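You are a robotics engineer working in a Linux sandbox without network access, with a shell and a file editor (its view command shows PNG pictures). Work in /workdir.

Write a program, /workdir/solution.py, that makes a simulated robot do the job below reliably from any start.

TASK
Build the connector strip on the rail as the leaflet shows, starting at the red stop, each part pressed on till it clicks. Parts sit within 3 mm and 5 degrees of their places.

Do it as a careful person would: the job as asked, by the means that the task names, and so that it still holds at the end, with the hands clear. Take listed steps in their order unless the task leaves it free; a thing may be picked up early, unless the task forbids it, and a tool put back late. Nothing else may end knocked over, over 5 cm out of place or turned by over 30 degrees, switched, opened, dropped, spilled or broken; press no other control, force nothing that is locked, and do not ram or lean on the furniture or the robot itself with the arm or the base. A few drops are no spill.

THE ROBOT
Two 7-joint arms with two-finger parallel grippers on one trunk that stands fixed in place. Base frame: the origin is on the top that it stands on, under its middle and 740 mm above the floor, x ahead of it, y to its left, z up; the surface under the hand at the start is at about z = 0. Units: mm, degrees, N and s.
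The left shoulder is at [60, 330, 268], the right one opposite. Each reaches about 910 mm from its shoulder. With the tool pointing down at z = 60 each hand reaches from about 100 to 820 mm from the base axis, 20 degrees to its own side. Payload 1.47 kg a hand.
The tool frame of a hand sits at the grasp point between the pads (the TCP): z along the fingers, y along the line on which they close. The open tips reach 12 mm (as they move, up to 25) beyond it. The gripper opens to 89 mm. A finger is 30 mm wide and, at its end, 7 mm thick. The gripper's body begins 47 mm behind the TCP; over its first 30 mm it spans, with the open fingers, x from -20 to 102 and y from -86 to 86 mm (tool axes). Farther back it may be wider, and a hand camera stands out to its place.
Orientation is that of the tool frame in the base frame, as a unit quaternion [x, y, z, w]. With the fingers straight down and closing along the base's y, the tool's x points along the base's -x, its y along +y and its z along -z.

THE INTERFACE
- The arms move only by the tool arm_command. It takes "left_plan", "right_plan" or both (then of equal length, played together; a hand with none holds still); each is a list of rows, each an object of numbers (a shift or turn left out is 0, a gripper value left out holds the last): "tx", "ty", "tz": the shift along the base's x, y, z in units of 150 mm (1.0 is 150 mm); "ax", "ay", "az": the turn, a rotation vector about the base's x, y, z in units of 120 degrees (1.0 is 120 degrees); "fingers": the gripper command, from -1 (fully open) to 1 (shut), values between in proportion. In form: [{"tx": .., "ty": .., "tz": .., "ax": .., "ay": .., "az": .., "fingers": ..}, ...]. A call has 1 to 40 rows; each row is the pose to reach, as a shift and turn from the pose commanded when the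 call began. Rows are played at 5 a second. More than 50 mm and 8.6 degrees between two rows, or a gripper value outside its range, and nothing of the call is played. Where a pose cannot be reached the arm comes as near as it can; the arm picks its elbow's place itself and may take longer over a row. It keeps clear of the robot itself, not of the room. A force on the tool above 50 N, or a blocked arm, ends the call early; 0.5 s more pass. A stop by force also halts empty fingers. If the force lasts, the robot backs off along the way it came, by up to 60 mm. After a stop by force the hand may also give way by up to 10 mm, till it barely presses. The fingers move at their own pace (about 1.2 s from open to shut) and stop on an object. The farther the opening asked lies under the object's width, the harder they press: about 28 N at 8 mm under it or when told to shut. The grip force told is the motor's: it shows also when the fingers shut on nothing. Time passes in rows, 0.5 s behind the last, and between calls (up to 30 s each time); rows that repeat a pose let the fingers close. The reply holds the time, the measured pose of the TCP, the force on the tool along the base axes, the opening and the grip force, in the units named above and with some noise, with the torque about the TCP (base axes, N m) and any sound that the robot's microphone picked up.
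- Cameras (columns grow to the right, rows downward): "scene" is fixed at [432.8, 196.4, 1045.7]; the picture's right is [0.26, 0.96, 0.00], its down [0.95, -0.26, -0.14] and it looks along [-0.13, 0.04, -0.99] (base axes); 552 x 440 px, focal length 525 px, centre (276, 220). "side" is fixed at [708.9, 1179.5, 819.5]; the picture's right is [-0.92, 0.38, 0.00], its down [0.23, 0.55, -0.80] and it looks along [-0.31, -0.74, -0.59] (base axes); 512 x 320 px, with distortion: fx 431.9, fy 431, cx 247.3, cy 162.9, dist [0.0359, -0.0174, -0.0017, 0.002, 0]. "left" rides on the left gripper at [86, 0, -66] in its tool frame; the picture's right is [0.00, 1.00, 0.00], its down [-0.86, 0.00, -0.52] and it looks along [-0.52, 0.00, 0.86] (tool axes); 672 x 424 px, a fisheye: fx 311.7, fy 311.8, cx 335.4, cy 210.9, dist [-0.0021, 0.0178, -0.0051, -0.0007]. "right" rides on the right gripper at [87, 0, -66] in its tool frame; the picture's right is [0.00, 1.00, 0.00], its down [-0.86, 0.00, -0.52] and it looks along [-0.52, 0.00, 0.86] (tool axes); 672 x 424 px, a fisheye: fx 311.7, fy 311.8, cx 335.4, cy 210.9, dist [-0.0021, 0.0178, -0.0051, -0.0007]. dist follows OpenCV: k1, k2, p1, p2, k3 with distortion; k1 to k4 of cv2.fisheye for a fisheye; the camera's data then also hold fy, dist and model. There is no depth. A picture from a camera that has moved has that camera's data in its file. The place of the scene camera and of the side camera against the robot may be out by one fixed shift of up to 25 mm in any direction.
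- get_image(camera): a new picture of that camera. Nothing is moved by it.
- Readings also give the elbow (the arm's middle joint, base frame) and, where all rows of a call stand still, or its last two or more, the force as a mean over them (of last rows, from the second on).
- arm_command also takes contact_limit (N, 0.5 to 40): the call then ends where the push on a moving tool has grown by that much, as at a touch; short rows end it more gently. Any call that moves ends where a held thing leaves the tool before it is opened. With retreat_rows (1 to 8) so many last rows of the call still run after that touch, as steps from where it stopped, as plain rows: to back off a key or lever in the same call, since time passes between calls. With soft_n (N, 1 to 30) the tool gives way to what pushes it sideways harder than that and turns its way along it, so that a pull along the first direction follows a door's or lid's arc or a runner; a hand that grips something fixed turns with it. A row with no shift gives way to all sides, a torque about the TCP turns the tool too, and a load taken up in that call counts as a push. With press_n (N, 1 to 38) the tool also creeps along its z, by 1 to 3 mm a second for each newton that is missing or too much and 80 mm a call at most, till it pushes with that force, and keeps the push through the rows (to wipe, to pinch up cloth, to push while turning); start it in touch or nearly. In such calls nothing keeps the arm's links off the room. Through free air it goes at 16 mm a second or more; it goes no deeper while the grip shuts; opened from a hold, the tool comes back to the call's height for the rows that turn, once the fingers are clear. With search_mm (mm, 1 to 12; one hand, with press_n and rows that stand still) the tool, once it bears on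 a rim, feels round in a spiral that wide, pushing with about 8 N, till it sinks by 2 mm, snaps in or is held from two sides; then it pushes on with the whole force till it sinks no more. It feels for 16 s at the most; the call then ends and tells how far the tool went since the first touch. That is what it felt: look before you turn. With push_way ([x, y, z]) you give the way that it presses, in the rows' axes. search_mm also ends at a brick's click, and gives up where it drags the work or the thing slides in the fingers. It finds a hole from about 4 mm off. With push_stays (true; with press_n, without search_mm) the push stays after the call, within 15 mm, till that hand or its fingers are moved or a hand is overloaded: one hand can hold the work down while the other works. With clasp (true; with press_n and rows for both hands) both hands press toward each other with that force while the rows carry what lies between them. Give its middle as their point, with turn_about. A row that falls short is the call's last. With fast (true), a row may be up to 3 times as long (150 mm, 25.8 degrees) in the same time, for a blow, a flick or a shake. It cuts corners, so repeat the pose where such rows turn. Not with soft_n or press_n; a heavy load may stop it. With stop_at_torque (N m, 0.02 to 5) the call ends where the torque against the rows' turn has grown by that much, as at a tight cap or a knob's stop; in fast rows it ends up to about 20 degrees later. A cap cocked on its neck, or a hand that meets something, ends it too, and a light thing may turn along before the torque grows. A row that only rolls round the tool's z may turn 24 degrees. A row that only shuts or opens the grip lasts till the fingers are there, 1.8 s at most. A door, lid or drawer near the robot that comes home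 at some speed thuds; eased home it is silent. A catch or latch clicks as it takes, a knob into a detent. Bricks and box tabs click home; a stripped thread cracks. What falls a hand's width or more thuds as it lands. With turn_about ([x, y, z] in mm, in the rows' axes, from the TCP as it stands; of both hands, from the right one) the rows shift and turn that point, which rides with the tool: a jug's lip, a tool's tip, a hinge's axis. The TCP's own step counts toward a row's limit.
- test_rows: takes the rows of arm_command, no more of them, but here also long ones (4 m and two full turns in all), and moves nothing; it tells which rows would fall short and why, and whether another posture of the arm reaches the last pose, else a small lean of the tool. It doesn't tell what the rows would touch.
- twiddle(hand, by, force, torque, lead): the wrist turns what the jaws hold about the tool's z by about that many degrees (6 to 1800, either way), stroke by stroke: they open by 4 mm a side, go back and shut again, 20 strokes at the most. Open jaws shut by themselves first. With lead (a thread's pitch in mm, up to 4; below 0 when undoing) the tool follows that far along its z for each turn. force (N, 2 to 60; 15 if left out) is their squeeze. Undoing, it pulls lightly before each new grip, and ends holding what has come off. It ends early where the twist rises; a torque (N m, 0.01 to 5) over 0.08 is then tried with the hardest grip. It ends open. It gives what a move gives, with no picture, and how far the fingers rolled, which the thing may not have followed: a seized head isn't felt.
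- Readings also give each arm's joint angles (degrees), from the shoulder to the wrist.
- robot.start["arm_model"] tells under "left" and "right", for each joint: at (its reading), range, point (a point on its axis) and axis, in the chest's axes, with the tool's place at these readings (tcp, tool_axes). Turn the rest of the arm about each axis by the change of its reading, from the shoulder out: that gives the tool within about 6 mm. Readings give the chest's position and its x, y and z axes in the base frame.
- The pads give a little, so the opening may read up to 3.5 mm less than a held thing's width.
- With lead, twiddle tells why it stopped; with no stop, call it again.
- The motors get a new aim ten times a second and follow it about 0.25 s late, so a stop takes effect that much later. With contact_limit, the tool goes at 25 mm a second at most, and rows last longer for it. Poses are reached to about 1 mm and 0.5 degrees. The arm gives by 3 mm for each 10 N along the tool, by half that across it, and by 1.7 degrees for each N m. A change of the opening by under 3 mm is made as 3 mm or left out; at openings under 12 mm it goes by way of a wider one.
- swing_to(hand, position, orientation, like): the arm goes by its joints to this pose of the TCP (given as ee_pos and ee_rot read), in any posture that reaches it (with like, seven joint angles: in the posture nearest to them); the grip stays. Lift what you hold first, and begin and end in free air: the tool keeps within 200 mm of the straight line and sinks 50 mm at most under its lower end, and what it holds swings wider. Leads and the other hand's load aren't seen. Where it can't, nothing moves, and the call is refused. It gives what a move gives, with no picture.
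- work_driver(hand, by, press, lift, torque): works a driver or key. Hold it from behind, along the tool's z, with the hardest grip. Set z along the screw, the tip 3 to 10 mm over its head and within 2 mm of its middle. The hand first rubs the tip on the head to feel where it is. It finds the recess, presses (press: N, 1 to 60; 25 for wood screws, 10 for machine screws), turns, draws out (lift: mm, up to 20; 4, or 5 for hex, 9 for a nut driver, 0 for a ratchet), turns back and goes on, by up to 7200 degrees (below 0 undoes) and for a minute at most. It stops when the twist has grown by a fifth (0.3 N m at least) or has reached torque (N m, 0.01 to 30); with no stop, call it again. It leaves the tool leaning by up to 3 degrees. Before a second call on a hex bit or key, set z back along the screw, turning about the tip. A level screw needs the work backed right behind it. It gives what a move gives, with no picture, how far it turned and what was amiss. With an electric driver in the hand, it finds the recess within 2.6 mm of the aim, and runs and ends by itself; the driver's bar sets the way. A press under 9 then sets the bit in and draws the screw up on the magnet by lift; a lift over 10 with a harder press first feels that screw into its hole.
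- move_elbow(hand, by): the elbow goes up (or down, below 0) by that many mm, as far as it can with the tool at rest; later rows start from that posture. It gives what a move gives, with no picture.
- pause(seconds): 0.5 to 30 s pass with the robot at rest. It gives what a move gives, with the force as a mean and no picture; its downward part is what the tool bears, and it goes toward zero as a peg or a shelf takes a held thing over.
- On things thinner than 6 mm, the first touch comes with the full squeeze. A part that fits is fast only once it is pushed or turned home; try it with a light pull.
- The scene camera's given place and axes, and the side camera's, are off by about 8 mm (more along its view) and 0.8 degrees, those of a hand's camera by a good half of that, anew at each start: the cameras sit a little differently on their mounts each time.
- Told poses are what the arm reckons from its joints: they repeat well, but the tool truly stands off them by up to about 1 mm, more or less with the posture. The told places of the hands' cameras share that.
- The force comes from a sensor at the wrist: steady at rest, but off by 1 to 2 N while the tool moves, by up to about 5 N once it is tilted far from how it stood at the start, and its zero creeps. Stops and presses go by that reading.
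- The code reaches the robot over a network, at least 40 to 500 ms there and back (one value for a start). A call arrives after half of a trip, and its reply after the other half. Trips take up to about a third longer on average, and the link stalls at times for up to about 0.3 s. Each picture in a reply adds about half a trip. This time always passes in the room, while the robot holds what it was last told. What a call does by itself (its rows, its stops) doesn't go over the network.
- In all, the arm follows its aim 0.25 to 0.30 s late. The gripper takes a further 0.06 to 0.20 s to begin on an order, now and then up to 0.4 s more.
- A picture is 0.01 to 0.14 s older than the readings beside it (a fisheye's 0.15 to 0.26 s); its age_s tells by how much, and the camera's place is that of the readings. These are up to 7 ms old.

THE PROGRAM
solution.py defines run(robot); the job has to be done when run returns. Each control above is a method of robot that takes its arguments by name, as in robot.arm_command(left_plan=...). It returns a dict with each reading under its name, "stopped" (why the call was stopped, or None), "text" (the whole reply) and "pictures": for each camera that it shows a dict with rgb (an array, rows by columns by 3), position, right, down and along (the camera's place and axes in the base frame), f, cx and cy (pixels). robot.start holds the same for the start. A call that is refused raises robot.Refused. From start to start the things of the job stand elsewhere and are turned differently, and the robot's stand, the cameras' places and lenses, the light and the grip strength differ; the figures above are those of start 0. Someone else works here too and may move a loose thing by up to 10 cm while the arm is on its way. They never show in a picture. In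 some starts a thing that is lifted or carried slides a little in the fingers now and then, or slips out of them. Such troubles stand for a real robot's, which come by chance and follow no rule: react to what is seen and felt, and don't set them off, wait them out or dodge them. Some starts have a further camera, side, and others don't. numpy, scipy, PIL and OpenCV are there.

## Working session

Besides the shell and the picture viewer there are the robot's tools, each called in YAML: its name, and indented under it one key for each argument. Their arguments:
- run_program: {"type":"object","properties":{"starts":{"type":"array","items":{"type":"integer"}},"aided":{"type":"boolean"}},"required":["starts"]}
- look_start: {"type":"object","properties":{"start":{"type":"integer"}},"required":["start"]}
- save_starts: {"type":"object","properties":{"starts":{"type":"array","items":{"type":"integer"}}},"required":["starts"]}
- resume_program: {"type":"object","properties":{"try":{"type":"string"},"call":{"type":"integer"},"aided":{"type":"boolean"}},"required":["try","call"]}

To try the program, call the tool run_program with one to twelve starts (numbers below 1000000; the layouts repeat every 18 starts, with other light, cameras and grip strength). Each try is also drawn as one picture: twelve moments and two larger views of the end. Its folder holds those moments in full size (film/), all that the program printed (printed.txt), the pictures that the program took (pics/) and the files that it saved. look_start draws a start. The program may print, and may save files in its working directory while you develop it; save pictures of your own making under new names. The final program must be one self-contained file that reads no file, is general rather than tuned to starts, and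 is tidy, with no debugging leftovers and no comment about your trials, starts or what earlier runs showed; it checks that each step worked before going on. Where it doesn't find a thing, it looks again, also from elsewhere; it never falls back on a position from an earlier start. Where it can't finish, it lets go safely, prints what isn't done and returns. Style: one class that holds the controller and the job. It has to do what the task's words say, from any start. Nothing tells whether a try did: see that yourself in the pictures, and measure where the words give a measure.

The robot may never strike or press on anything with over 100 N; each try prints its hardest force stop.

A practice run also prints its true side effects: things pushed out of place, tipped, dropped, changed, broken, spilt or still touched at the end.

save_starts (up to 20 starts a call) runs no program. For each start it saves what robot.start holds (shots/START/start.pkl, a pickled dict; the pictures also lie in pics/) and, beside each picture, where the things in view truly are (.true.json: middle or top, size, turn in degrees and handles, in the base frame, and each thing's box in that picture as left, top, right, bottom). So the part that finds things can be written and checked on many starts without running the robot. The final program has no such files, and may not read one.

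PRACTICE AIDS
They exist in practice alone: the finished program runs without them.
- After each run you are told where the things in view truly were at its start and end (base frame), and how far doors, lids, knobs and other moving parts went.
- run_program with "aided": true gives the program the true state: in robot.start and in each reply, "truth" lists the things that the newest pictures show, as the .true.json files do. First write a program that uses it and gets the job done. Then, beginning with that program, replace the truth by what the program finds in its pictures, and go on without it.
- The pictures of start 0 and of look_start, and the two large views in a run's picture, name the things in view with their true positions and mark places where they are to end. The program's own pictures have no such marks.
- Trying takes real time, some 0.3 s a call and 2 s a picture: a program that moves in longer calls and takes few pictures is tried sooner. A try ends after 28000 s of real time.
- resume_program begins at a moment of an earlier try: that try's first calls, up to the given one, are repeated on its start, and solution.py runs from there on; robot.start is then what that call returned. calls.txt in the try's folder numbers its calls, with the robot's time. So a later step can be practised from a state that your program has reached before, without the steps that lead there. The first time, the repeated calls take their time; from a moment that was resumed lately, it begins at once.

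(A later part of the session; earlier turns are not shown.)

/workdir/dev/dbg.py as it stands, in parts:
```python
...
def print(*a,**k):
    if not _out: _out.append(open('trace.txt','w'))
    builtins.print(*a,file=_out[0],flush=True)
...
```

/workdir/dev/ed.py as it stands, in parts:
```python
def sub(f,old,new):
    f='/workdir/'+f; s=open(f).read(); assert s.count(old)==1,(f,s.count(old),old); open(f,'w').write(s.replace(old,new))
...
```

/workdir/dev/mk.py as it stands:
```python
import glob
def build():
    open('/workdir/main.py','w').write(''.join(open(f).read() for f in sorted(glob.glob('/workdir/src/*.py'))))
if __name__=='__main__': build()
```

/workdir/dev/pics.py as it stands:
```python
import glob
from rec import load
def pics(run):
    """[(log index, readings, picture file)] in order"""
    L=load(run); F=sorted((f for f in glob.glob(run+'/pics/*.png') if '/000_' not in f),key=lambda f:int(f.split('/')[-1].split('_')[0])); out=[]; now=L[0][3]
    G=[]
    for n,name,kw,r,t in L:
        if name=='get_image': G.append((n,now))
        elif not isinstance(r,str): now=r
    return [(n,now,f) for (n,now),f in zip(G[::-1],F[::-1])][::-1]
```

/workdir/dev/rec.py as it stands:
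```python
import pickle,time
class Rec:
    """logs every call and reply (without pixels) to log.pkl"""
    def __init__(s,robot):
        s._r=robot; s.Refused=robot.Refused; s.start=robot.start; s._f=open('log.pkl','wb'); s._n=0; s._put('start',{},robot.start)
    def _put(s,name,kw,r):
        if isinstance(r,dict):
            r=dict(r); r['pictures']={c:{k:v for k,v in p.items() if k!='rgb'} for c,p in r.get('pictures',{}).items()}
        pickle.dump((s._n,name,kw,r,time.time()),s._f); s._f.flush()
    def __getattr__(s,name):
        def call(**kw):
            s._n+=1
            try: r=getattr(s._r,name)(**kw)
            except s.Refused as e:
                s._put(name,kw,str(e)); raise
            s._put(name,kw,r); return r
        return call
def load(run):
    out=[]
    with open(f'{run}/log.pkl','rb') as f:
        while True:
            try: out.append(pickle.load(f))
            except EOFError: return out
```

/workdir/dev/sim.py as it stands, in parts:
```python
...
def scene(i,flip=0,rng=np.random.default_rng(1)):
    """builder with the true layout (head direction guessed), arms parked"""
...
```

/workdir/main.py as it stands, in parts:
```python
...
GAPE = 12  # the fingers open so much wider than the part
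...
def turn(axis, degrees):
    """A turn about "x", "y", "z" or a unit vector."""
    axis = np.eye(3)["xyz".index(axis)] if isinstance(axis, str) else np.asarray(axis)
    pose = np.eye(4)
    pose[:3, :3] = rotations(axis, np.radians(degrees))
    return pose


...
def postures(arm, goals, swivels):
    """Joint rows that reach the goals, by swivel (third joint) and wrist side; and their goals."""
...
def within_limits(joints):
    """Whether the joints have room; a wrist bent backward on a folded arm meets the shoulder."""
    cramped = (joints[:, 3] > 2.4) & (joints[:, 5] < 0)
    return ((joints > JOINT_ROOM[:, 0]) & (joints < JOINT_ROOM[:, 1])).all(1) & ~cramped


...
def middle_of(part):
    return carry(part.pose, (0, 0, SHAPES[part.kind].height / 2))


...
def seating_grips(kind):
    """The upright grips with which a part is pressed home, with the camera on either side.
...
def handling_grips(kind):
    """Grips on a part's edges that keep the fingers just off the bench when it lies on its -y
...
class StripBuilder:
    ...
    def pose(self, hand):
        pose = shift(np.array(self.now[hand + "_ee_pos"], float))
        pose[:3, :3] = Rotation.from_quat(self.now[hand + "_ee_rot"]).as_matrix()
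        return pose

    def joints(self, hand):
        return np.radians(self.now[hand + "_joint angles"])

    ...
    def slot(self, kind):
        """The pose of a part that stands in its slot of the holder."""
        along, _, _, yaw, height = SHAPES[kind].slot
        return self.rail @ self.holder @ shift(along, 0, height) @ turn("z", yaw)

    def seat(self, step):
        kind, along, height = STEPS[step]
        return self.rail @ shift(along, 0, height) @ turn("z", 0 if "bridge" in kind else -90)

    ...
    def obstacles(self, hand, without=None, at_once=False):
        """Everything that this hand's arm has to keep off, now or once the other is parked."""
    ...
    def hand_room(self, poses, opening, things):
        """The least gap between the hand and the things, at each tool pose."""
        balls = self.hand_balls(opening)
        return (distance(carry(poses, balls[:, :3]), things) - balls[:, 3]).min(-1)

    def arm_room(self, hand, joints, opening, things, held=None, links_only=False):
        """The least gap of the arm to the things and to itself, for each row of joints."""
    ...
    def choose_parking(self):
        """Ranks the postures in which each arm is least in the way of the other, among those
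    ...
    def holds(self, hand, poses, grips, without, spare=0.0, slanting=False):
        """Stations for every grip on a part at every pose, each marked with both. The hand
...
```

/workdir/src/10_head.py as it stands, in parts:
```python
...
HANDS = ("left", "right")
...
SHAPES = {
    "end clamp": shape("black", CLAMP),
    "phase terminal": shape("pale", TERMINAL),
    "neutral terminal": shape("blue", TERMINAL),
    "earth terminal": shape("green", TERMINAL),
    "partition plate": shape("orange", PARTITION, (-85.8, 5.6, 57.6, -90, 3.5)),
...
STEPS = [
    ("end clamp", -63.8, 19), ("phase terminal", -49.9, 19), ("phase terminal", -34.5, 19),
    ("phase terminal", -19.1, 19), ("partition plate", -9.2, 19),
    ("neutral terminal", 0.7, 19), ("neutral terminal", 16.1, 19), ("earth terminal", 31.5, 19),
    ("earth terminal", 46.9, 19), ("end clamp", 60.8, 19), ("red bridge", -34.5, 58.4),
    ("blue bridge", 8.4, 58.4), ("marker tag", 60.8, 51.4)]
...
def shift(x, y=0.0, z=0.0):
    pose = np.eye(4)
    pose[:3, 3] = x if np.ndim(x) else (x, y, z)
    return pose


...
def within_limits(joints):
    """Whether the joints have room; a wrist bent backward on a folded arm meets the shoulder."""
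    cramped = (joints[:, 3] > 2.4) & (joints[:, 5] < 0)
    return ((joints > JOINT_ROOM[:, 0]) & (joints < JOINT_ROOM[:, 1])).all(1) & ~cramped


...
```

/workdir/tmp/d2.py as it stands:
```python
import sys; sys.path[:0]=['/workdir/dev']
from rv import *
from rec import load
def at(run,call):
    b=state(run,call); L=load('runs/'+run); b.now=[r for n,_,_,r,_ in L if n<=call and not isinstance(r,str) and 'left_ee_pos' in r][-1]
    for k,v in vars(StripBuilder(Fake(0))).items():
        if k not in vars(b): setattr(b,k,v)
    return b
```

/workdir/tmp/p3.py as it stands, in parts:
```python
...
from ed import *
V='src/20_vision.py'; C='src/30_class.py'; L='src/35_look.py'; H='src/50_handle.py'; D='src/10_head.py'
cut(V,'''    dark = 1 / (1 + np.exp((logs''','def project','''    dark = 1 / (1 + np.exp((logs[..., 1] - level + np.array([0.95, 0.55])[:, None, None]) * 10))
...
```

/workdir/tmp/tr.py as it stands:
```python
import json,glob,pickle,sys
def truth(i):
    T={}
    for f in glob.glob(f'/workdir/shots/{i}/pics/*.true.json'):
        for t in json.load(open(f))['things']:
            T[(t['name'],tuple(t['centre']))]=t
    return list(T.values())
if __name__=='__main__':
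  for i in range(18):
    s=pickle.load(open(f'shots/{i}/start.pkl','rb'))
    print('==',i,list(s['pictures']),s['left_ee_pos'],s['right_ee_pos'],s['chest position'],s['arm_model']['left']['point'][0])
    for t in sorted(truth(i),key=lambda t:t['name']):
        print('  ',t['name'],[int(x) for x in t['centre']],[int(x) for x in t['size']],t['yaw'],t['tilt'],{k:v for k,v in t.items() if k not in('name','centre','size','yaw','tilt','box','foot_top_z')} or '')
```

```bash
cd /workdir && cat dev/sim.py dev/rv.py dev/ev.sh; ls runs | tail -30; dev/ev.sh 028_start96 | tail -25; ls runs/028_start96 | head -20
```

```text
"""offline scenes from the saved truth"""
import sys,pickle; sys.path[:0]=['/workdir','/workdir/dev','/workdir/tmp']
from main import *
from tr import truth
np.set_printoptions(precision=2,suppress=True,linewidth=170)
class Fake:
    Refused=type('Refused',(Exception,),{})
    def __init__(s,i): s.start=pickle.load(open(f'/workdir/shots/{i}/start.pkl','rb'))
def fixtures(b,T):
    p=[t for t in T if t['name']=='partition plate'][0]; yaw=(p['yaw']+180)%-180
    P=shift(*p['centre'][:2])@turn('z',yaw)
    b.rail=P@shift(-115.7,-95.5); b.holder=shift(201.5,95.5)
    l=[t for t in T if t['name']=='leaflet'][0]
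    b.leaflet=shift(*l['centre'][:2])@turn('z',l['yaw'])@shift(0,-96)
import json
def loadpic(f):
    f=f[:-4] if f.endswith('.png') else f
    d=json.load(open(f+'.json')); d['rgb']=cv2.imread(f+'.png')[:,:,::-1].copy(); return d
def tri(obs):
    A=np.zeros((3,3));b=np.zeros(3)
    for v,uv in obs:
        d=rays(v,uv); M=np.eye(3)-np.outer(d,d); A+=M; b+=M@v.pose[:3,3]
    return np.linalg.solve(A,b)
def ortho(v,T,w,h,res):
    a=(np.arange(int(w/res))+.5)*res-w/2; b=-((np.arange(int(h/res))+.5)*res-h/2)
    G=np.stack([*np.meshgrid(a,b),np.zeros((len(b),len(a)))],-1)
    uv=project(v,carry(T,G)).astype(np.float32)
    return np.clip(cv2.remap(v.rgb,uv[...,0],uv[...,1],cv2.INTER_CUBIC),0,255).astype(np.uint8)[:,:,::-1].copy()

VERBOSE=1
KIND=lambda t: t['name'] if t['name']!='plug-in bridge' else ('red bridge' if max(t['size'])>35 else 'blue bridge')
def scene(i,flip=0,rng=np.random.default_rng(1)):
    """builder with the true layout (head direction guessed), arms parked"""
    b=StripBuilder(Fake(i)); T=truth(i); fixtures(b,T); b.surveyed=True; b.now=dict(b.now)
    def trav(h,q):
        p=b.route(h,q)
        if p is None:
            if VERBOSE: print('   fail',h,np.degrees(b.joints(h)).round(),'>',np.degrees(q).round(),b.arm_room(h,np.array([b.joints(h),q]),b.opening(h),b.obstacles(h,at_once=True),b.held))
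            return False
        b.trails[h]+=[b.joints(h)]+p[:-1]; b.legs=getattr(b,'legs',0)+len(p)
        b.now[h+'_joint angles']=np.degrees(q); P=tool_poses(b.arms[h],q)[0]; b.now[h+'_ee_pos']=P[:3,3]; b.now[h+'_ee_rot']=Rotation.from_matrix(P[:3,:3]).as_quat(); return True
    b.travel=trav; b.mounts={h:np.eye(4) for h in HANDS}; b.rail_by_hand={h:b.rail for h in HANDS}
    for t in T:
        if t['name']=='leaflet': continue
        k=KIND(t); f=SHAPES[k]
        if k=='partition plate': pose=b.slot(k)
        elif t['centre'][2]>20: pose=shift(*t['centre'][:2])@turn('z',t['yaw'])
        else: pose=shift(*t['centre'][:2])@turn('z',t['yaw']+90+(-90 if 'bridge' in k else 180 if k=='marker tag' else 0)+flip*rng.uniform(0,360))@resting_poses(k)[0]
        b.loose.append(loose_part(k,pose,1,300))
    for h in HANDS:
        q,_=solve_joints(b.arms[h],shift(0,0,370-b.pose(h)[2,3])@b.pose(h),b.joints(h)); b.now[h+'_joint angles']=np.degrees(q[0])
    b.choose_parking(); b.use('left')
    return b
"""rebuild a view of a run: b,v=review(run,call)"""
import sys; sys.path[:0]=['/workdir/dev']
from sim import *
from pics import pics
import glob,re
def rundir(r): return glob.glob('/workdir/runs/%03d_*'%r)[0] if isinstance(r,int) else '/workdir/runs/'+r
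def state(r,call):
    run=rundir(r); S=sorted(glob.glob(run+'/state_*.pkl'),key=lambda f:int(re.findall(r'(\d+)\.pkl',f)[0]))
    f=([f for f in S if int(re.findall(r'(\d+)\.pkl',f)[0])<=call] or S[:1])[-1]
    b=StripBuilder(Fake(0)); b.__dict__.update(pickle.load(open(f,'rb'))); return b
def review(r,call,b=None):
    run=rundir(r); b=b or state(r,call)
    from rec import load
    base=0
    n,now,f=[p for p in pics(run) if p[0]+base<=call][-1]
    b.now=now; h=f.split('_')[-1][:-4]
    if h in b.rail_by_hand: b.rail=b.rail_by_hand[h]; b.working=h
    return b,b.picture(h,loadpic(f))
PAL=np.array([(90,120,20),(200,200,200),(255,80,0),(0,200,60),(0,255,255),(0,140,255),(0,0,255),(0,0,0),(255,0,255)],np.uint8)
def bgr(v): return np.clip(v.rgb,0,255).astype(np.uint8)[:,:,::-1].copy()
def draw(im,v,kind,pose,c=(255,0,255)):
    cs,_=cv2.findContours(silhouette(v,kind,pose).astype(np.uint8),cv2.RETR_LIST,cv2.CHAIN_APPROX_NONE); cv2.drawContours(im,cs,-1,c,1)
#!/bin/bash
# events of a run: dev/ev.sh 024_start37 [from to]
f=/workdir/runs/$1/trace.txt; [ -f $f ] || f=/workdir/runs/$1/printed.txt
grep -E "STEP|SETBACK|SLID|forget|record|pop|stopped|inspected|Error|END|NOTE" $f | awk -v a=${2:-0} -v b=${3:-99999} '{n=substr($1,2)+0; if(n>=a&&n<=b)print}' | sed -E "s/ t[0-9]+ r[0-9]+\]/]/; s/; the commanded.*//; s/\(the readings.*//; s/ +/ /g; s/ terminal//; s/\. / /g; s/\.\]/]/g" | cut -c1-130
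025_start43
025_start47
025_start48
025_start54
025_start56
025_start59
026_start44
026_start50
026_start55
026_start60
026_start63
026_start72
027_start74
027_start77
027_start82
027_start83
027_start84
027_start87
028_start100
028_start101
028_start90
028_start91
028_start92
028_start93
028_start94
028_start95
028_start96
028_start97
028_start98
028_start99
[1447] record marker tag [ 357 -521 6] mark 0.98 reach 332
[1447] NOTE rescue marker tag [ 357 -521 6] up [-0 1 0]
[1472] record marker tag [ 381 -539 6] mark 0.95 reach 326
[1472] NOTE rescue marker tag [ 381 -539 6] up [0 1 0]
[1499] record marker tag [ 381 -572 6] mark 0.96 reach 324
[1499] NOTE rescue marker tag [ 381 -572 6] up [0 1 0]
[1526] record marker tag [ 387 -567 5] mark 0.95 reach 330
[1526] NOTE rescue marker tag [ 387 -567 5] up [0 1 0]
[1550] record marker tag [ 316 -574 6] mark 0.97 reach 323
[1550] NOTE rescue marker tag [ 316 -574 6] up [0 1 0]
[1574] record marker tag [ 292 -568 5] mark 0.94 reach 328
[1574] NOTE rescue marker tag [ 292 -568 5] up [0 1 0]
[1599] record marker tag [ 371 -570 5] mark 0.94 reach 336
[1599] NOTE rescue marker tag [ 371 -570 5] up [0 1 0]
[1624] record marker tag [ 383 -547 6] mark 0.93 reach 332
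[1624] NOTE rescue marker tag [ 383 -547 6] up [ 0 1 -0]
[1649] record marker tag [ 361 -557 6] mark 0.93 reach 323
[1649] NOTE rescue marker tag [ 361 -557 6] up [ 0 1 -0]
[1676] record marker tag [ 358 -540 5] mark 0.96 reach 325
[1676] NOTE rescue marker tag [ 358 -540 5] up [0 1 0]
[1702] record marker tag [ 364 -568 6] mark 0.96 reach 322
[1702] NOTE rescue marker tag [ 364 -568 6] up [0 1 0]
[1728] record marker tag [ 405 -548 5] mark 0.95 reach 338
[1732] NOTE doubts []
[1736] END 12
backdrops.pkl
calls.txt
film
film.png
fit000.jpg
fit001.jpg
fit002.jpg
fit003.jpg
fit004.jpg
fit005.jpg
fit006.jpg
fit007.jpg
fit008.jpg
fit009.jpg
fit010.jpg
fit011.jpg
fit012.jpg
fit013.jpg
fit014.jpg
fit015.jpg
```

```bash
cd /workdir && dev/ev.sh 028_start96 | grep -n -E "STEP|NOTE" | sed -n '15,32p'; ls runs/028_start96/state_* | tail -30 | xargs -n1 basename | tr '\n' ' '
cat > tmp/d3.py <<'E'
from d2 import *
b=at('028_start96',1447); print(b.done,b.working,[(p.kind,middle_of(p).round()) for p in b.loose])
kind='marker tag'; part=b.loose[0]
up=seating_grips(kind)
for h in HANDS:
    for nm,pose in(('seat',b.seat(12)),('slot',b.slot(kind))):
        H=b.holds(h,[pose],up,part); print(h,nm,pose[:3,3].round(),[(round(x.cost,1),np.degrees(x.joints).round()) for x in H])
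    st=[g for g in handling_grips(kind)]
    H=b.holds(h,[b.slot(kind),b.slot(kind)@turn('z',180)],st,part,6.0); print(h,'stand',len(H))
print([len(b.refused[h]) for h in HANDS],[len(b.shunned[h]) for h in HANDS])
E
cd tmp && python d3.py 2>&1 | tail; cd ..
```

```text
32:[398] STEP 3 phase seat right 0>0 [262 256 26] [194 -81 19]
34:[437] STEP 4 partition plate seat left 0>0 [ 293 -215 34] [194 -91 19]
35:[472] STEP 5 neutral stand right 60>30 [333 -18 7] [319 6 0]
36:[497] STEP 5 neutral seat left 0>0 [319 6 26] [ 194 -101 19]
37:[538] STEP 6 neutral stand right 60>30 [ 185 -403 8] [351 -9 0]
39:[564] NOTE inspect blue bridge [238 -58 4] mark 0.69
42:[578] STEP 6 neutral seat left 0>0 [351 -9 26] [ 194 -117 19]
43:[623] STEP 7 earth stand left 30>60 [ 362 -123 7] [306 67 0]
44:[643] STEP 7 earth seat left 0>0 [306 67 26] [ 195 -132 19]
45:[681] STEP 8 earth stand right 60>30 [ 423 -404 7] [351 -9 0]
46:[705] STEP 8 earth seat left 0>0 [351 -9 26] [ 194 -147 19]
47:[746] STEP 9 end clamp stand right 60>30 [104 138 6] [ 354 -135 0]
48:[752] NOTE rescue end clamp [104 138 6] up [-0 1 0]
50:[781] STEP 9 end clamp stand right 30>60 [177 114 6] [338 10 0]
51:[801] STEP 9 end clamp seat left 0>0 [338 10 22] [ 194 -161 19]
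52:[843] STEP 10 red bridge lay left 15>15 [ 82 -119 4] [366 -59 4]
56:[863] NOTE inspect red bridge [375 -44 4] mark 0.69
59:[876] STEP 10 red bridge lay left 0>0 [375 -44 4] [336 -24 4]
state_275.pkl state_291.pkl state_327.pkl state_371.pkl state_376.pkl state_398.pkl state_437.pkl state_472.pkl state_497.pkl state_538.pkl state_564.pkl state_578.pkl state_623.pkl state_643.pkl state_681.pkl state_705.pkl state_746.pkl state_752.pkl state_781.pkl state_801.pkl state_843.pkl state_858.pkl state_863.pkl state_876.pkl state_896.pkl state_926.pkl state_963.pkl state_972.pkl state_974.pkl state_987.pkl Traceback (most recent call last):
  File "/workdir/tmp/d3.py", line 2, in <module>
    b=at('028_start96',1447); print(b.done,b.working,[(p.kind,middle_of(p).round()) for p in b.loose])
  File "/workdir/tmp/d2.py", line 5, in at
    b=state(run,call); L=load('runs/'+run); b.now=[r for n,_,_,r,_ in L if n<=call and not isinstance(r,str) and 'left_ee_pos' in r][-1]
                         ~~~~^^^^^^^^^^^^^
  File "/workdir/dev/rec.py", line 20, in load
    with open(f'{run}/log.pkl','rb') as f:
         ~~~~^^^^^^^^^^^^^^^^^^^^^^^
FileNotFoundError: [Errno 2] No such file or directory: 'runs/028_start96/log.pkl'
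```

```bash
cd /workdir && PYTHONPATH=tmp python tmp/d3.py 2>&1 | tail; dev/ev.sh 028_start96 840 1130
```

```text
    from d2 import *
  File "/workdir/tmp/d2.py", line 2, in <module>
    from rv import *
  File "/workdir/dev/rv.py", line 3, in <module>
    from sim import *
  File "/workdir/dev/sim.py", line 3, in <module>
    from main import *
  File "/workdir/main.py", line 10, in <module>
    import cv2
ModuleNotFoundError: No module named 'cv2'
[843] STEP 10 red bridge lay left 15>15 [ 82 -119 4] [366 -59 4]
[858] arm_command ['stopped in row 3 (left hand): the held thing left the tool
[858] SETBACK the part slipped out of the fingers
[863] record red bridge [375 -44 4] mark 0.69 reach 309
[863] NOTE inspect red bridge [375 -44 4] mark 0.69
[875] inspected fit063 red bridge [374.7 -44 3.6] up [ 0 1 -0.01] mark 0.84 err [ 0.7 -0 -0.4]
[876] record red bridge [375 -44 4] mark 0.84 reach 150
[876] STEP 10 red bridge lay left 0>0 [375 -44 4] [336 -24 4]
[896] STEP 10 red bridge stand left 60>30 [331 -37 4] [ 292 -270 5]
[926] STEP 10 red bridge seat left 0>0 [ 292 -270 19] [196 -66 58]
[963] STEP 11 blue bridge lay left 4>15 [240 -59 8] [334 -43 4]
[972] SETBACK the fingers touched something on their way down
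[974] NOTE inspect blue bridge [242 -58 8] mark 0.64
[986] inspected fit073 blue bridge [241.9 -58.3 7.8] up [-0 0.95 -0.32] mark 0.67 err [ 0.9 -0.3 -0.2]
[987] record blue bridge [242 -58 8] mark 0.67 reach 150
[987] STEP 11 blue bridge lay right 4>15 [242 -58 8] [199 90 4]
[1001] SETBACK the fingers touched something on their way down
[1003] NOTE inspect blue bridge [240 -60 8] mark 0.67
[1016] inspected fit076 blue bridge [240.4 -58.5 7.6] up [-0.03 0.94 -0.33] mark 0.68 err [-0.6 -0.5 -0.4]
[1017] record blue bridge [240 -59 9] mark 0.68 reach 150
[1017] STEP 11 blue bridge lay right 5>15 [240 -59 9] [242 169 4]
[1037] STEP 11 blue bridge stand right 60>30 [250 159 4] [ 292 -337 6]
[1065] STEP 11 blue bridge seat left 0>0 [ 292 -337 19] [ 194 -109 58]
[1101] NOTE rescue marker tag [ 192 -471 5] up [0 1 0]
```

```bash
cd /workdir && echo $PYTHONPATH; sed -i '1i import sys; sys.path[:0]=["/workdir/tmp"]' tmp/d3.py; python tmp/d3.py 2>&1 | tail
```

```text
12 right [('marker tag', array([ 357., -521.,    6.]))]
left seat [ 194. -161.   51.] [(np.float64(0.6), array([ 75.,  13.,   0., 111.,  -0.,  56., -15.])), (np.float64(2.0), array([111.,  16., -38., 111.,  12.,  57., 157.]))]
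left slot [ 292. -389.    5.] []
left stand 15
right seat [ 194. -161.   51.] []
right slot [ 292. -389.    5.] [(np.float64(3.3), array([ 32., -58., -52., 166., -47.,  67., 110.])), (np.float64(3.5), array([ 32., -58., -52., 166., -47.,  67., -70.]))]
right stand 32
[0, 0] [0, 0]
```

```bash
cd /workdir && for r in runs/0*_start{55,37,24,29,47,50}; do [ -d $r ] && echo $r && dev/ev.sh $(basename $r) | grep -E "STEP 12|END" | head -5; done 2>/dev/null
cat > tmp/d4.py <<'E'
import sys; sys.path[:0]=["/workdir/tmp"]
from d2 import *
import main
b=at('028_start96',1447)
kind='marker tag'; part=b.loose[0]
up=seating_grips(kind)
for h,pose in(('right',b.seat(12)),('left',b.slot(kind))):
  for g in up:
    goal=pose@g.tool
    old=main.within_limits
    main.within_limits=lambda j:np.ones(len(j),bool)
    J,_=postures(b.arms[h],goal[None],(0,-20,20,-35,35,-50,50,-70,70,-90,90,-110,110))
    main.within_limits=old
    th=b.obstacles(h,part)
    print(h,goal[:3,3].round(),'hand room',b.hand_room(goal,g.width+GAPE,th))
    if len(J):
      R=b.arm_room(h,J,g.width+GAPE,th,links_only=True)
      for j,r,w in zip(J,R,within_limits(J)): print('   ',np.degrees(j).round(),round(float(r)),w)
E
python tmp/d4.py
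```

```text
runs/026_start55
[1412] STEP 12 marker tag stand right 30>60 [ 360 -367 5] [ 293 -387 5]
[1439] STEP 12 marker tag seat right 0>0 [ 293 -387 20] [ 195 -162 51]
[1476] STEP 12 marker tag seat right 0>0 [ 292 -389 20] [ 195 -162 51]
[1521] END 13
runs/024_start37
[653] END 6
runs/022_start24
runs/023_start24
[713] END 7
runs/022_start29
runs/025_start47
[778] END 8
runs/026_start50
[907] END 4
right [ 194. -172.   92.] hand room 4.716977596282959
    [ 50. -47.   0. 178.  -0.  48. 140.] 37 False
    [  50.   -7.    0.  150. -180.  -37.  -40.] 66 False
    [ 64. -48. -20. 178. -19.  50. 153.] 40 False
    [ 72.  -8. -20. 150. 176. -37. -35.] 65 False
    [ 35. -48.  20. 178.  19.  50. 126.] 27 False
    [  28.   -8.   20.  150. -176.  -37.  -46.] 65 False
    [ 75. -52. -35. 177. -34.  55. 163.] 45 False
    [ 89.  -9. -35. 150. 171. -37. -29.] 65 False
    [ 24. -52.  35. 177.  34.  55. 116.] 17 False
    [  11.   -9.   35.  150. -171.  -37.  -52.] 64 False
    [ 88. -61. -50. 175. -48.  64. 174.] 45 False
    [107. -13. -50. 151. 164. -38. -20.] 65 False
    [ 11. -61.  50. 175.  48.  64. 105.] -7 False
    [  -8.  -13.   50.  151. -164.  -38.  -61.] 50 False
    [ 115. -108.  -70.  170.  -73.  111. -165.] 8 False
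    [145. -53. -70. 158. 122. -63.  33.] 50 False
    [ -16. -107.   70.  170.   73.  110.   84.] -32 False
    [ -46.  -53.   70.  158. -122.  -63. -113.] 38 False
    [ 110.  125. -110.  165.  -99. -129. -141.] -38 False
    [ -11.  125.  110.  165.   99. -129.   60.] -19 False
right [ 194. -172.   92.] hand room 4.716977596282959
    [ 50. -47.   0. 178.  -0.  48. -40.] 37 False
    [  50.   -7.    0.  150. -180.  -37.  140.] 66 False
    [ 64. -48. -20. 178. -19.  50. -27.] 40 False
    [ 72.  -8. -20. 150. 176. -37. 145.] 65 False
    [ 35. -48.  20. 178.  19.  50. -54.] 27 False
    [  28.   -8.   20.  150. -176.  -37.  134.] 65 False
    [ 75. -52. -35. 177. -34.  55. -17.] 45 False
    [ 89.  -9. -35. 150. 171. -37. 151.] 65 False
    [ 24. -52.  35. 177.  34.  55. -64.] 17 False
    [  11.   -9.   35.  150. -171.  -37.  128.] 64 False
    [ 88. -61. -50. 175. -48.  64.  -6.] 45 False
    [107. -13. -50. 151. 164. -38. 160.] 65 False
    [ 11. -61.  50. 175.  48.  64. -75.] -7 False
    [  -7.  -13.   50.  151. -164.  -38.  119.] 50 False
    [ 115. -108.  -70.  170.  -73.  111.   15.] 8 False
    [ 145.  -53.  -70.  158.  122.  -63. -147.] 50 False
    [ -16. -107.   70.  170.   73.  110.  -96.] -32 False
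    [ -46.  -53.   70.  158. -122.  -63.   67.] 38 False
    [ 110.  126. -110.  165.  -99. -129.   39.] -38 False
    [ -11.  125.  110.  165.   99. -129. -120.] -12 False
left [ 292. -400.   45.] hand room 4.196800231933594
left [ 292. -400.   45.] hand room 4.196800231933594
```

```bash
cd /workdir && dev/ev.sh 026_start55 1400 1530; grep -A40 "^\[1476" runs/026_start55/trace.txt | cut -c1-170 | head -40;  dev/ev.sh 028_start91 | cut -c1-120 | head -90
```

```text
[1412] STEP 12 marker tag stand right 30>60 [ 360 -367 5] [ 293 -387 5]
[1439] STEP 12 marker tag seat right 0>0 [ 293 -387 20] [ 195 -162 51]
[1457] NOTE drop after the lift marker tag [ 294 -388 81]
[1458] SETBACK slipped on purpose
[1463] record marker tag [ 286 -395 15] mark 0.75 reach 328
[1463] NOTE inspect marker tag [ 286 -395 15] mark 0.75
[1476] record marker tag [ 292 -389 20] mark 0.63 reach 150
[1476] STEP 12 marker tag seat right 0>0 [ 292 -389 20] [ 195 -162 51]
[1517] NOTE doubts [5]
[1521] END 13
[1476 t2210 r2461]    record marker tag [ 292. -389.   20.] mark 0.63 reach 150
[1476 t2210 r2462] STEP 12 marker tag seat right 0>0 [ 292. -389.   20.] [ 195. -162.   51.]
   fit126 err [ 1.3  1.8 -0. ] was [ 0.6  1.3 -0. ] <genexpr> tag's top d [ 0.7  0.5 -0. ] rv [-0.   0.   0.9] sup 1.00
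   fit127 err [ 1.3  1.8 -0. ] was [ 0.5 -0.2 -0. ] <genexpr> tag's top d [ 0.7  2.  -0. ] rv [-0.   0.   0.9] sup 1.00
   fit128 err [ 1.3  1.8 -0. ] was [ 0.6  2.8 -0. ] <genexpr> tag's top d [ 0.7 -1.  -0. ] rv [0.  0.  0.9] sup 0.97
   fit129 err [ 1.5  2.3 -0. ] was [ 1.3  1.8 -0. ] <genexpr> tag's top d [ 0.2  0.4 -0. ] rv [0.  0.  0.1] sup 0.82
   fit130 err [ 1.5  2.2 -0. ] was [ 1.3  0.3 -0. ] <genexpr> tag's top d [ 0.2  1.9 -0. ] rv [-0.   0.   0.1] sup 0.82
   fit131 err [ 1.5  2.3 -0. ] was [ 1.3  3.3 -0. ] <genexpr> tag's top d [ 0.2 -1.   0. ] rv [0.  0.  0.2] sup 0.82
   fit132 err [-0.3  2.1  0.5] was [-0.3  2.3  0.1] fit_held marker tag d [ 0.  -0.1  0.4] rv [-4.4  0.   0. ] sup 0.42
[1502 t2241 r2493]    enter_slot at [60.6 -0.4 60.9] F [-0.3 -1.3  0.3] T [0.04 0.04 0.05]
[1503 t2243 r2494]    enter_slot at [60.9 -0.2 58.5] F [-0.3 -0.8  0.4] T [ 0.06 -0.01  0.04]
[1504 t2244 r2495]    enter_slot at [60.9 -0.1 56.3] F [ 0.  -0.8  0.3] T [0.09 0.03 0.04]
[1505 t2246 r2496]    press at [60.8 -0.4 53.7] F [ 0.3 -0.9  0.4] T [0.09 0.01 0.05]
[1506 t2247 r2498]    press at [60.7 -0.  52.8] F [ 1.9 -1.1  6.5] T [0.01 0.07 0.05]
[1507 t2249 r2500] arm_command ['heard: snap']
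[1507 t2249 r2500]    press at [61.3 -0.5 51.6] F [ 5.  -2.8 13.1] T [-0.15  0.07  0.06]
[1508 t2251 r2501]    press at [61.3 -0.6 51.6] F [ 0.4 -0.1  0.9] T [-0.08  0.05  0.04]
[1517 t2263 r2509] NOTE doubts [5]
[1521 t2272 r2515] END 13
[44] forget record marker tag [171 245 15]
[70] NOTE inspect partition plate [ 290 -216 30] mark 0.68
[86] record partition plate [ 295 -216 33] mark 0.61 reach 150
[86] NOTE inspect red bridge [ 371 -239 4] mark 0.70
[100] inspected fit001 red bridge [ 370.3 -240.2 3.4] up [-0.01 -1 -0.04] mark 0.76 err [ 1.3 -2.2 -0.6]
[101] record red bridge [ 370 -240 4] mark 0.76 reach 150
[101] NOTE rescue neutral [106 3 8] up [-0 1 0]
[133] record neutral [109 95 8] mark 0.96 reach 321
[133] STEP 0 end clamp lay right 15>15 [336 -99 6] [352 -85 6]
[155] STEP 0 end clamp stand right 60>30 [341 -66 6] [337 -65 0]
[176] STEP 0 end clamp seat right 0>0 [337 -65 22] [197 -37 18]
[221] STEP 1 phase stand right 60>30 [289 2 7] [337 -65 0]
[241] STEP 1 phase seat right 0>0 [337 -65 26] [197 -51 18]
[253] arm_command ['stopped in row 5 (right hand): the held thing left the tool
[253] SETBACK the part slipped out of the fingers
[258] record phase [329 -71 26] mark 0.89 reach 329
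[258] STEP 1 phase seat right 0>0 [329 -71 26] [197 -51 18]
[293] STEP 2 phase stand right 60>30 [363 133 8] [296 60 0]
[313] STEP 2 phase seat right 0>0 [296 60 26] [197 -67 18]
[325] arm_command ['stopped in row 7 (right hand): the held thing left the tool
[325] SETBACK the part slipped out of the fingers
[330] record phase [308 33 8] mark 0.90 reach 323
[330] STEP 2 phase stand right 30>60 [308 33 8] [351 80 0]
[337] forget measure_loose phase [308 33 7]
[337] record phase [310 -19 7] mark 0.70 reach 118
[337] SETBACK the part is not where it was
[339] NOTE inspect phase [310 -19 7] mark 0.70
[351] inspected fit026 phase [310 -18.5 6.7] up [0.01 1 0.01] mark 0.78 err [ 1 -1.5 -1.3]
[352] record phase [310 -18 8] mark 0.78 reach 150
[352] STEP 2 phase stand right 30>60 [310 -18 8] [343 29 0]
[373] STEP 2 phase seat right 0>0 [343 29 26] [197 -67 18]
[389] swing_to ['stopped (right hand): the held thing left the tool
[389] SETBACK the part slipped out of the fingers
[393] record phase [401 -88 8] mark 0.88 reach 349
[393] NOTE inspect phase [401 -88 8] mark 0.88
[405] inspected fit032 phase [400.2 -87.6 7.1] up [-0.03 1 -0.01] mark 0.81 err [ 1.2 -0.6 -0.9]
[406] record phase [400 -88 8] mark 0.81 reach 150
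[406] STEP 2 phase stand right 30>60 [400 -88 8] [273 337 0]
[419] arm_command ['stopped in row 7 (right hand): the held thing left the tool
[419] SETBACK the part slipped out of the fingers
[424] record phase [401 -98 7] mark 0.91 reach 346
[424] NOTE inspect phase [401 -98 7] mark 0.91
[437] inspected fit035 phase [399.3 -98.8 6.7] up [-0 -1 -0.02] mark 0.79 err [ 1.3 -0.8 -1.3]
[438] record phase [399 -99 8] mark 0.79 reach 150
[438] STEP 2 phase stand right 60>30 [399 -99 8] [324 -9 0]
[459] STEP 2 phase seat right 0>0 [324 -9 26] [197 -67 18]
[494] STEP 3 phase lay right 15>15 [187 230 7] [361 90 8]
[513] STEP 3 phase stand right 60>30 [349 113 8] [296 60 0]
[535] STEP 3 phase seat right 0>0 [296 60 26] [197 -82 18]
[572] STEP 4 partition plate seat right 0>0 [ 295 -216 33] [197 -92 18]
[612] STEP 5 neutral stand right 30>60 [109 95 8] [343 29 0]
[635] STEP 5 neutral seat right 0>0 [343 29 26] [ 197 -102 18]
[649] swing_to ['heard: thud', 'stopped (right hand): the held thing left the tool
[649] SETBACK the part slipped out of the fingers
[653] record neutral [282 -59 8] mark 0.93 reach 340
[653] STEP 5 neutral lay right 30>30 [282 -59 8] [334 -63 8]
[674] STEP 5 neutral stand right 60>30 [321 -41 8] [365 46 0]
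[694] STEP 5 neutral seat right 0>0 [365 46 26] [ 197 -102 18]
[727] STEP 6 neutral stand right 65>25 [ 95 -445 7] [365 46 0]
[752] STEP 6 neutral seat right 0>0 [365 46 26] [ 197 -117 18]
[787] STEP 7 earth stand right 30>60 [189 137 7] [361 -78 0]
[799] arm_command ['stopped in row 7 (right hand): the held thing left the tool
[799] SETBACK the part slipped out of the fingers
[804] record blue bridge [ 265 -140 4] mark 0.77 reach 501
[804] NOTE inspect earth [210 113 27] mark 0.57
[817] inspected fit070 earth [204.8 110.4 27.6] up [ 0.85 -0 -0.52] mark 0.77 err [ 0.8 -1.6 -0.4]
[818] record earth [205 110 28] mark 0.77 reach 150
[818] STEP 7 earth stand right 60>30 [ 367 -447 7] [ 434 -335 0]
[840] NOTE rescue blue bridge [ 262 -143 4] up [ 0 1 -0]
[869] record blue bridge [ 292 -104 4] mark 0.77 reach 325
[869] NOTE rescue blue bridge [ 292 -104 4] up [-0 1 0]
[895] record blue bridge [308 -38 4] mark 0.88 reach 321
[895] NOTE rescue blue bridge [308 -38 4] up [ 0 1 -0]
[921] record blue bridge [325 -56 4] mark 0.77 reach 325
[921] NOTE rescue blue bridge [325 -56 4] up [0 1 0]
[946] record blue bridge [333 -79 14] mark 0.69 reach 333
[946] NOTE inspect blue bridge [333 -79 14] mark 0.69
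[958] inspected fit081 blue bridge [334 -76.4 3.6] up [-0.02 1 -0.06] mark 0.85 err [ 2 -1.4 -0.4]
[959] record blue bridge [334 -76 4] mark 0.85 reach 150
[959] NOTE rescue blue bridge [334 -76 4] up [-0 1 -0]
[984] NOTE inspect blue bridge [367 -35 14] mark 0.67
[996] inspected fit084 blue bridge [365 -33.5 3.5] up [ 0.01 1 -0.02] mark 0.86 err [ 1 -1.5 -0.5]
[997] record blue bridge [365 -33 4] mark 0.86 reach 150
[997] STEP 7 earth seat right 0>0 [ 434 -335 26] [ 197 -133 18]
[1014] swing_to ['stopped (right hand): the held thing left the tool
[1014] SETBACK the part slipped out of the fingers
[1018] NOTE inspect earth [ 448 -224 25] mark 0.49
[1021] NOTE inspect blue bridge [366 -37 4] mark 0.76
[1035] inspected fit088 blue bridge [364.7 -33.1 3.6] up [-0.02 1 -0.02] mark 0.81 err [ 0.7 -1.1 -0.4]
[1036] record blue bridge [365 -33 4] mark 0.81 reach 150
```

```bash
cd /workdir && ls shots | tr '\n' ' '; cat tmp/tr.py | head -20; grep -h "calibrated" runs/02[4-8]*/trace.txt | sed -E 's/.*calibrated (left|right).*rail/\1/' | awk '{print}' | sort -k2 | cut -c1-70 | awk 'NR%2==0' | head -60
```

```text
0 1 10 1001 11 12 13 14 15 16 17 18 19 2 20 3 37 4 5 55 6 7 8 9 import json,glob,pickle,sys
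def truth(i):
    T={}
    for f in glob.glob(f'/workdir/shots/{i}/pics/*.true.json'):
        for t in json.load(open(f))['things']:
            T[(t['name'],tuple(t['centre']))]=t
    return list(T.values())
if __name__=='__main__':
  for i in range(18):
    s=pickle.load(open(f'shots/{i}/start.pkl','rb'))
    print('==',i,list(s['pictures']),s['left_ee_pos'],s['right_ee_pos'],s['chest position'],s['arm_model']['left']['point'][0])
    for t in sorted(truth(i),key=lambda t:t['name']):
        print('  ',t['name'],[int(x) for x in t['centre']],[int(x) for x in t['size']],t['yaw'],t['tilt'],{k:v for k,v in t.items() if k not in('name','centre','size','yaw','tilt','box','foot_top_z')} or '')
right [ 194.3 -100.4    0. ] rv[  0.    0.  -89.9]
right [ 195.1 -101.4   -0.2] rv[ -0.  -0. -90.]
left [ 195.5 -100.3   -0.1] rv[ -0.   -0.  -90.1]
right [ 196.5 -100.6    0.2] rv[ -0.   -0.  -90.2]
right [194.4 199.9   0.1] rv[  0.   0. -90.]
left [194.5 -99.7  -0.3] rv[ -0.  -0. -90.]
left [194.7 -99.6   0.1] rv[ -0.   -0.  -90.3]
left [194.9 200.1   0.1] rv[  0.    0.  -89.9]
left [195.1 -99.6  -0. ] rv[  0.    0.  -89.9]
left [195.3 200.4   0.1] rv[ -0.   -0.  -90.1]
left [195.5 199.6   0. ] rv[  0.   0. -90.]
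left [195.7 199.6   0.1] rv[  0.   0. -90.]
left [195.9 199.5  -0.1] rv[ -0.   -0.  -90.1]
right [196.3 -99.9   0. ] rv[ -0.  -0. -90.]
right [208.5 144.   -0.5] rv[  -0.    -0.  -134.8]
right [208.8 143.9  -0.1] rv[  -0.    -0.  -135.3]
right [277.8 215.5   0.5] rv[  -0.    -0.  -134.9]
right [278.3 216.6   0.2] rv[  -0.    -0.  -134.9]
right [278.5 215.9  -0. ] rv[  -0.    -0.  -135.1]
right [279.  214.9   0. ] rv[  -0.    -0.  -135.1]
left [279.1 215.5  -0.1] rv[  -0.   -0. -135.]
left [279.3 215.3   0.6] rv[  -0.   -0. -135.]
left [279.3 215.8   0.2] rv[  -0.   -0. -135.]
right [279.5 216.3   0.5] rv[  -0.    -0.  -134.8]
right [279.6 214.9  -0.4] rv[  -0.   -0. -135.]
left [279.8 215.1  -0.4] rv[  -0.    -0.  -134.9]
left [279.9 215.4   0. ] rv[  -0.   -0. -135.]
left [280.  215.5   0.1] rv[  -0.    -0.  -135.1]
right [280.2 216.2   0. ] rv[  -0.   -0. -135.]
```

```bash
cd /workdir && cat dev/ed.py && python - <<'E'
import sys; sys.path[:0]=['dev']
from ed import *
sub('src/10_head.py','''    """Whether the joints have room; a wrist bent backward on a folded arm meets the shoulder."""
    cramped = (joints[:, 3] > 2.4) & (joints[:, 5] < 0)''','''    """Whether the joints have room; a wrist bent backward on a folded, leaning arm meets the shoulder."""
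    cramped = (joints[:, 1] > 0.2) & (joints[:, 3] > 2.4) & (joints[:, 5] < 0)''')
E
python dev/mk.py
cat > tmp/t8.py <<'E'
import sys,time; sys.path[:0]=['dev']
from sim import *
b=scene(6); b.loose=[]; leaf=np.linalg.inv(b.rail)@b.leaflet
print(leaf[:3,3])
stands=[(x,-195,90) for x in(-250,-150,-100,-50,0,50,100,150,200,300)]+[(x,y,135) for x,y in((350,-45),(250,-45),(300,-145),(200,-145),(400,-145))]+[(x,y,45) for x,y in((-350,-45),(-250,-45),(-200,-145),(-150,-45),(-300,-145))]+[(0,-295,90),(100,-295,90),(-100,-295,90),(450,55,180),(-350,55,0)]
for x,y,a in stands:
    b.rail=np.linalg.inv(shift(x,y)@turn('z',a)); b.leaflet=b.rail@leaf; b.choose_parking(); line=''
    for st,(kind,_,_) in enumerate(STEPS):
        b.done=st; up=seating_grips(kind)
        S={h:b.holds(h,[b.seat(st)],up,None) for h in HANDS}
        tag=''.join(h[0] if min([s.cost for s in S[h]])<4 else h[0].upper() for h in HANDS if S[h]) or '--'
        if SHAPES[kind].slot:
            P={h:b.holds(h,[b.slot(kind)],up,None) for h in HANDS}
            ok=''.join(h[0] for h in HANDS if any(p.grip is s.grip for p in P[h] for s in S[h])) or 'NONE'
            G=[g for g in handling_grips(kind) if g.stands]
            T=''.join(h[0] for h in HANDS if b.holds(h,[b.slot(kind),b.slot(kind)@turn('z',180)],G,None,6.0)) or 'NONE'
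            tag+='(%s/%s)'%(ok,T)
        line+=' '+tag
    print((x,y,a),line,flush=True)
E
time python tmp/t8.py
```

```text
def sub(f,old,new):
    f='/workdir/'+f; s=open(f).read(); assert s.count(old)==1,(f,s.count(old),old); open(f,'w').write(s.replace(old,new))
def cut(f,start,end,new):
    """replace from start up to (not including) end"""
    f='/workdir/'+f; s=open(f).read(); a=s.index(start); b=s.index(end,a+1) if end else len(s); open(f,'w').write(s[:a]+new+s[b:])
[-86.97 257.96   0.  ]
(-250, -195, 90)  lR lR l l l(NONE/lr) l l lR R R l(NONE/r) l(NONE/r) R(r/r)
(-150, -195, 90)  lr lr lr lr lr(lr/lr) lr lR lR lR lR lr(lr/r) lR(r/r) l(NONE/lr)
(-100, -195, 90)  lr lr lr lr lr(lr/lr) lr lr lr lr lR lr(lr/lr) lr(lr/r) lR(r/lr)
(-50, -195, 90)  lr lr lr lr lr(lr/lr) lr lr lr lr lr lr(lr/lr) lr(lr/lr) lr(r/lr)
(0, -195, 90)  lr lr lr lr lr(lr/lr) lr lr lr lr lr lr(lr/lr) lr(lr/lr) lr(lr/lr)
(50, -195, 90)  lr lr lr lr lr(lr/lr) lr lr lr lr lr lr(lr/lr) lr(lr/lr) lr(lr/lr)
(100, -195, 90)  Lr lr lr lr lr(lr/lr) lr lr lr lr lr lr(lr/lr) lr(lr/lr) lr(lr/lr)
(150, -195, 90)  Lr Lr Lr Lr Lr(lr/lr) lr lr lr lr lr r(r/lr) lr(lr/lr) lr(lr/lr)
(200, -195, 90)  r r r Lr r(r/lr) Lr Lr Lr lr lr r(r/lr) r(r/lr) lr(lr/lr)
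(300, -195, 90)  L L L L L(l/lr) Lr r r r Lr L(l/lr) Lr(lr/lr) r(r/lr)
(350, -45, 135)  lr lr lr lr lr(lr/lr) lr lr lr lr lr lr(lr/lr) lr(lr/lr) lr(lr/lr)
(250, -45, 135)  lr lr lr lr lr(lr/lr) lr lr lr lr lr lr(lr/lr) lr(l/lr) lr(l/lr)
(300, -145, 135)  lr lr lr lr lr(lr/lr) lr lr lr lr lr lr(lr/lr) lr(lr/lr) lr(l/lr)
(200, -145, 135)  lr lr lr lr lr(lr/lr) lr lr lr lr lr lr(lr/lr) lr(r/lr) lr(NONE/lr)
(400, -145, 135)  lr lr lr lr lr(lr/lr) lr lr lr lr lr lr(lr/lr) lr(lr/lr) lr(lr/lr)
(-350, -45, 45)  lr lr lr lr lr(lr/lr) lr lr lr lr lr lr(r/lr) lr(r/r) lr(r/lr)
(-250, -45, 45)  lr lr lr lr lr(lr/lr) lr lr lr lr lr lr(lr/lr) lr(lr/lr) lr(r/lr)
(-200, -145, 45)  lr lr lr lr lr(lr/lr) lr lr lr lr lr lr(lr/lr) lr(lr/lr) lr(lr/lr)
(-150, -45, 45)  -- lr lr lr lr(lr/lr) lr lr lr lr lr lr(lr/lr) lr(lr/lr) lr(lr/lr)
(-300, -145, 45)  lr lr lr lr lr(lr/lr) lr lr lr lr lr lr(lr/lr) lr(r/r) lr(r/lr)
(0, -295, 90)  lr lr lr lr lr(lr/lr) lr lr lr lr lr lr(lr/lr) lr(lr/lr) lr(lr/lr)
(100, -295, 90)  lr lr lr lr lr(lr/lr) lr lr lr lr lr lr(lr/lr) lr(lr/lr) lr(lr/lr)
(-100, -295, 90)  lr lr lr lr lr(lr/lr) lr lr lr lr lr lr(lr/lr) lr(r/lr) lr(r/lr)
(450, 55, 180)  lr lr lr Lr Lr(r/lr) Lr Lr Lr r r Lr(r/r) r(r/r) r(r/r)
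(-350, 55, 0)  lr l l l l(l/lr) l l l l l l(l/lr) l(l/lr) l(l/l)
real	0m15.456s
user	0m15.448s
sys	0m0.099s
```

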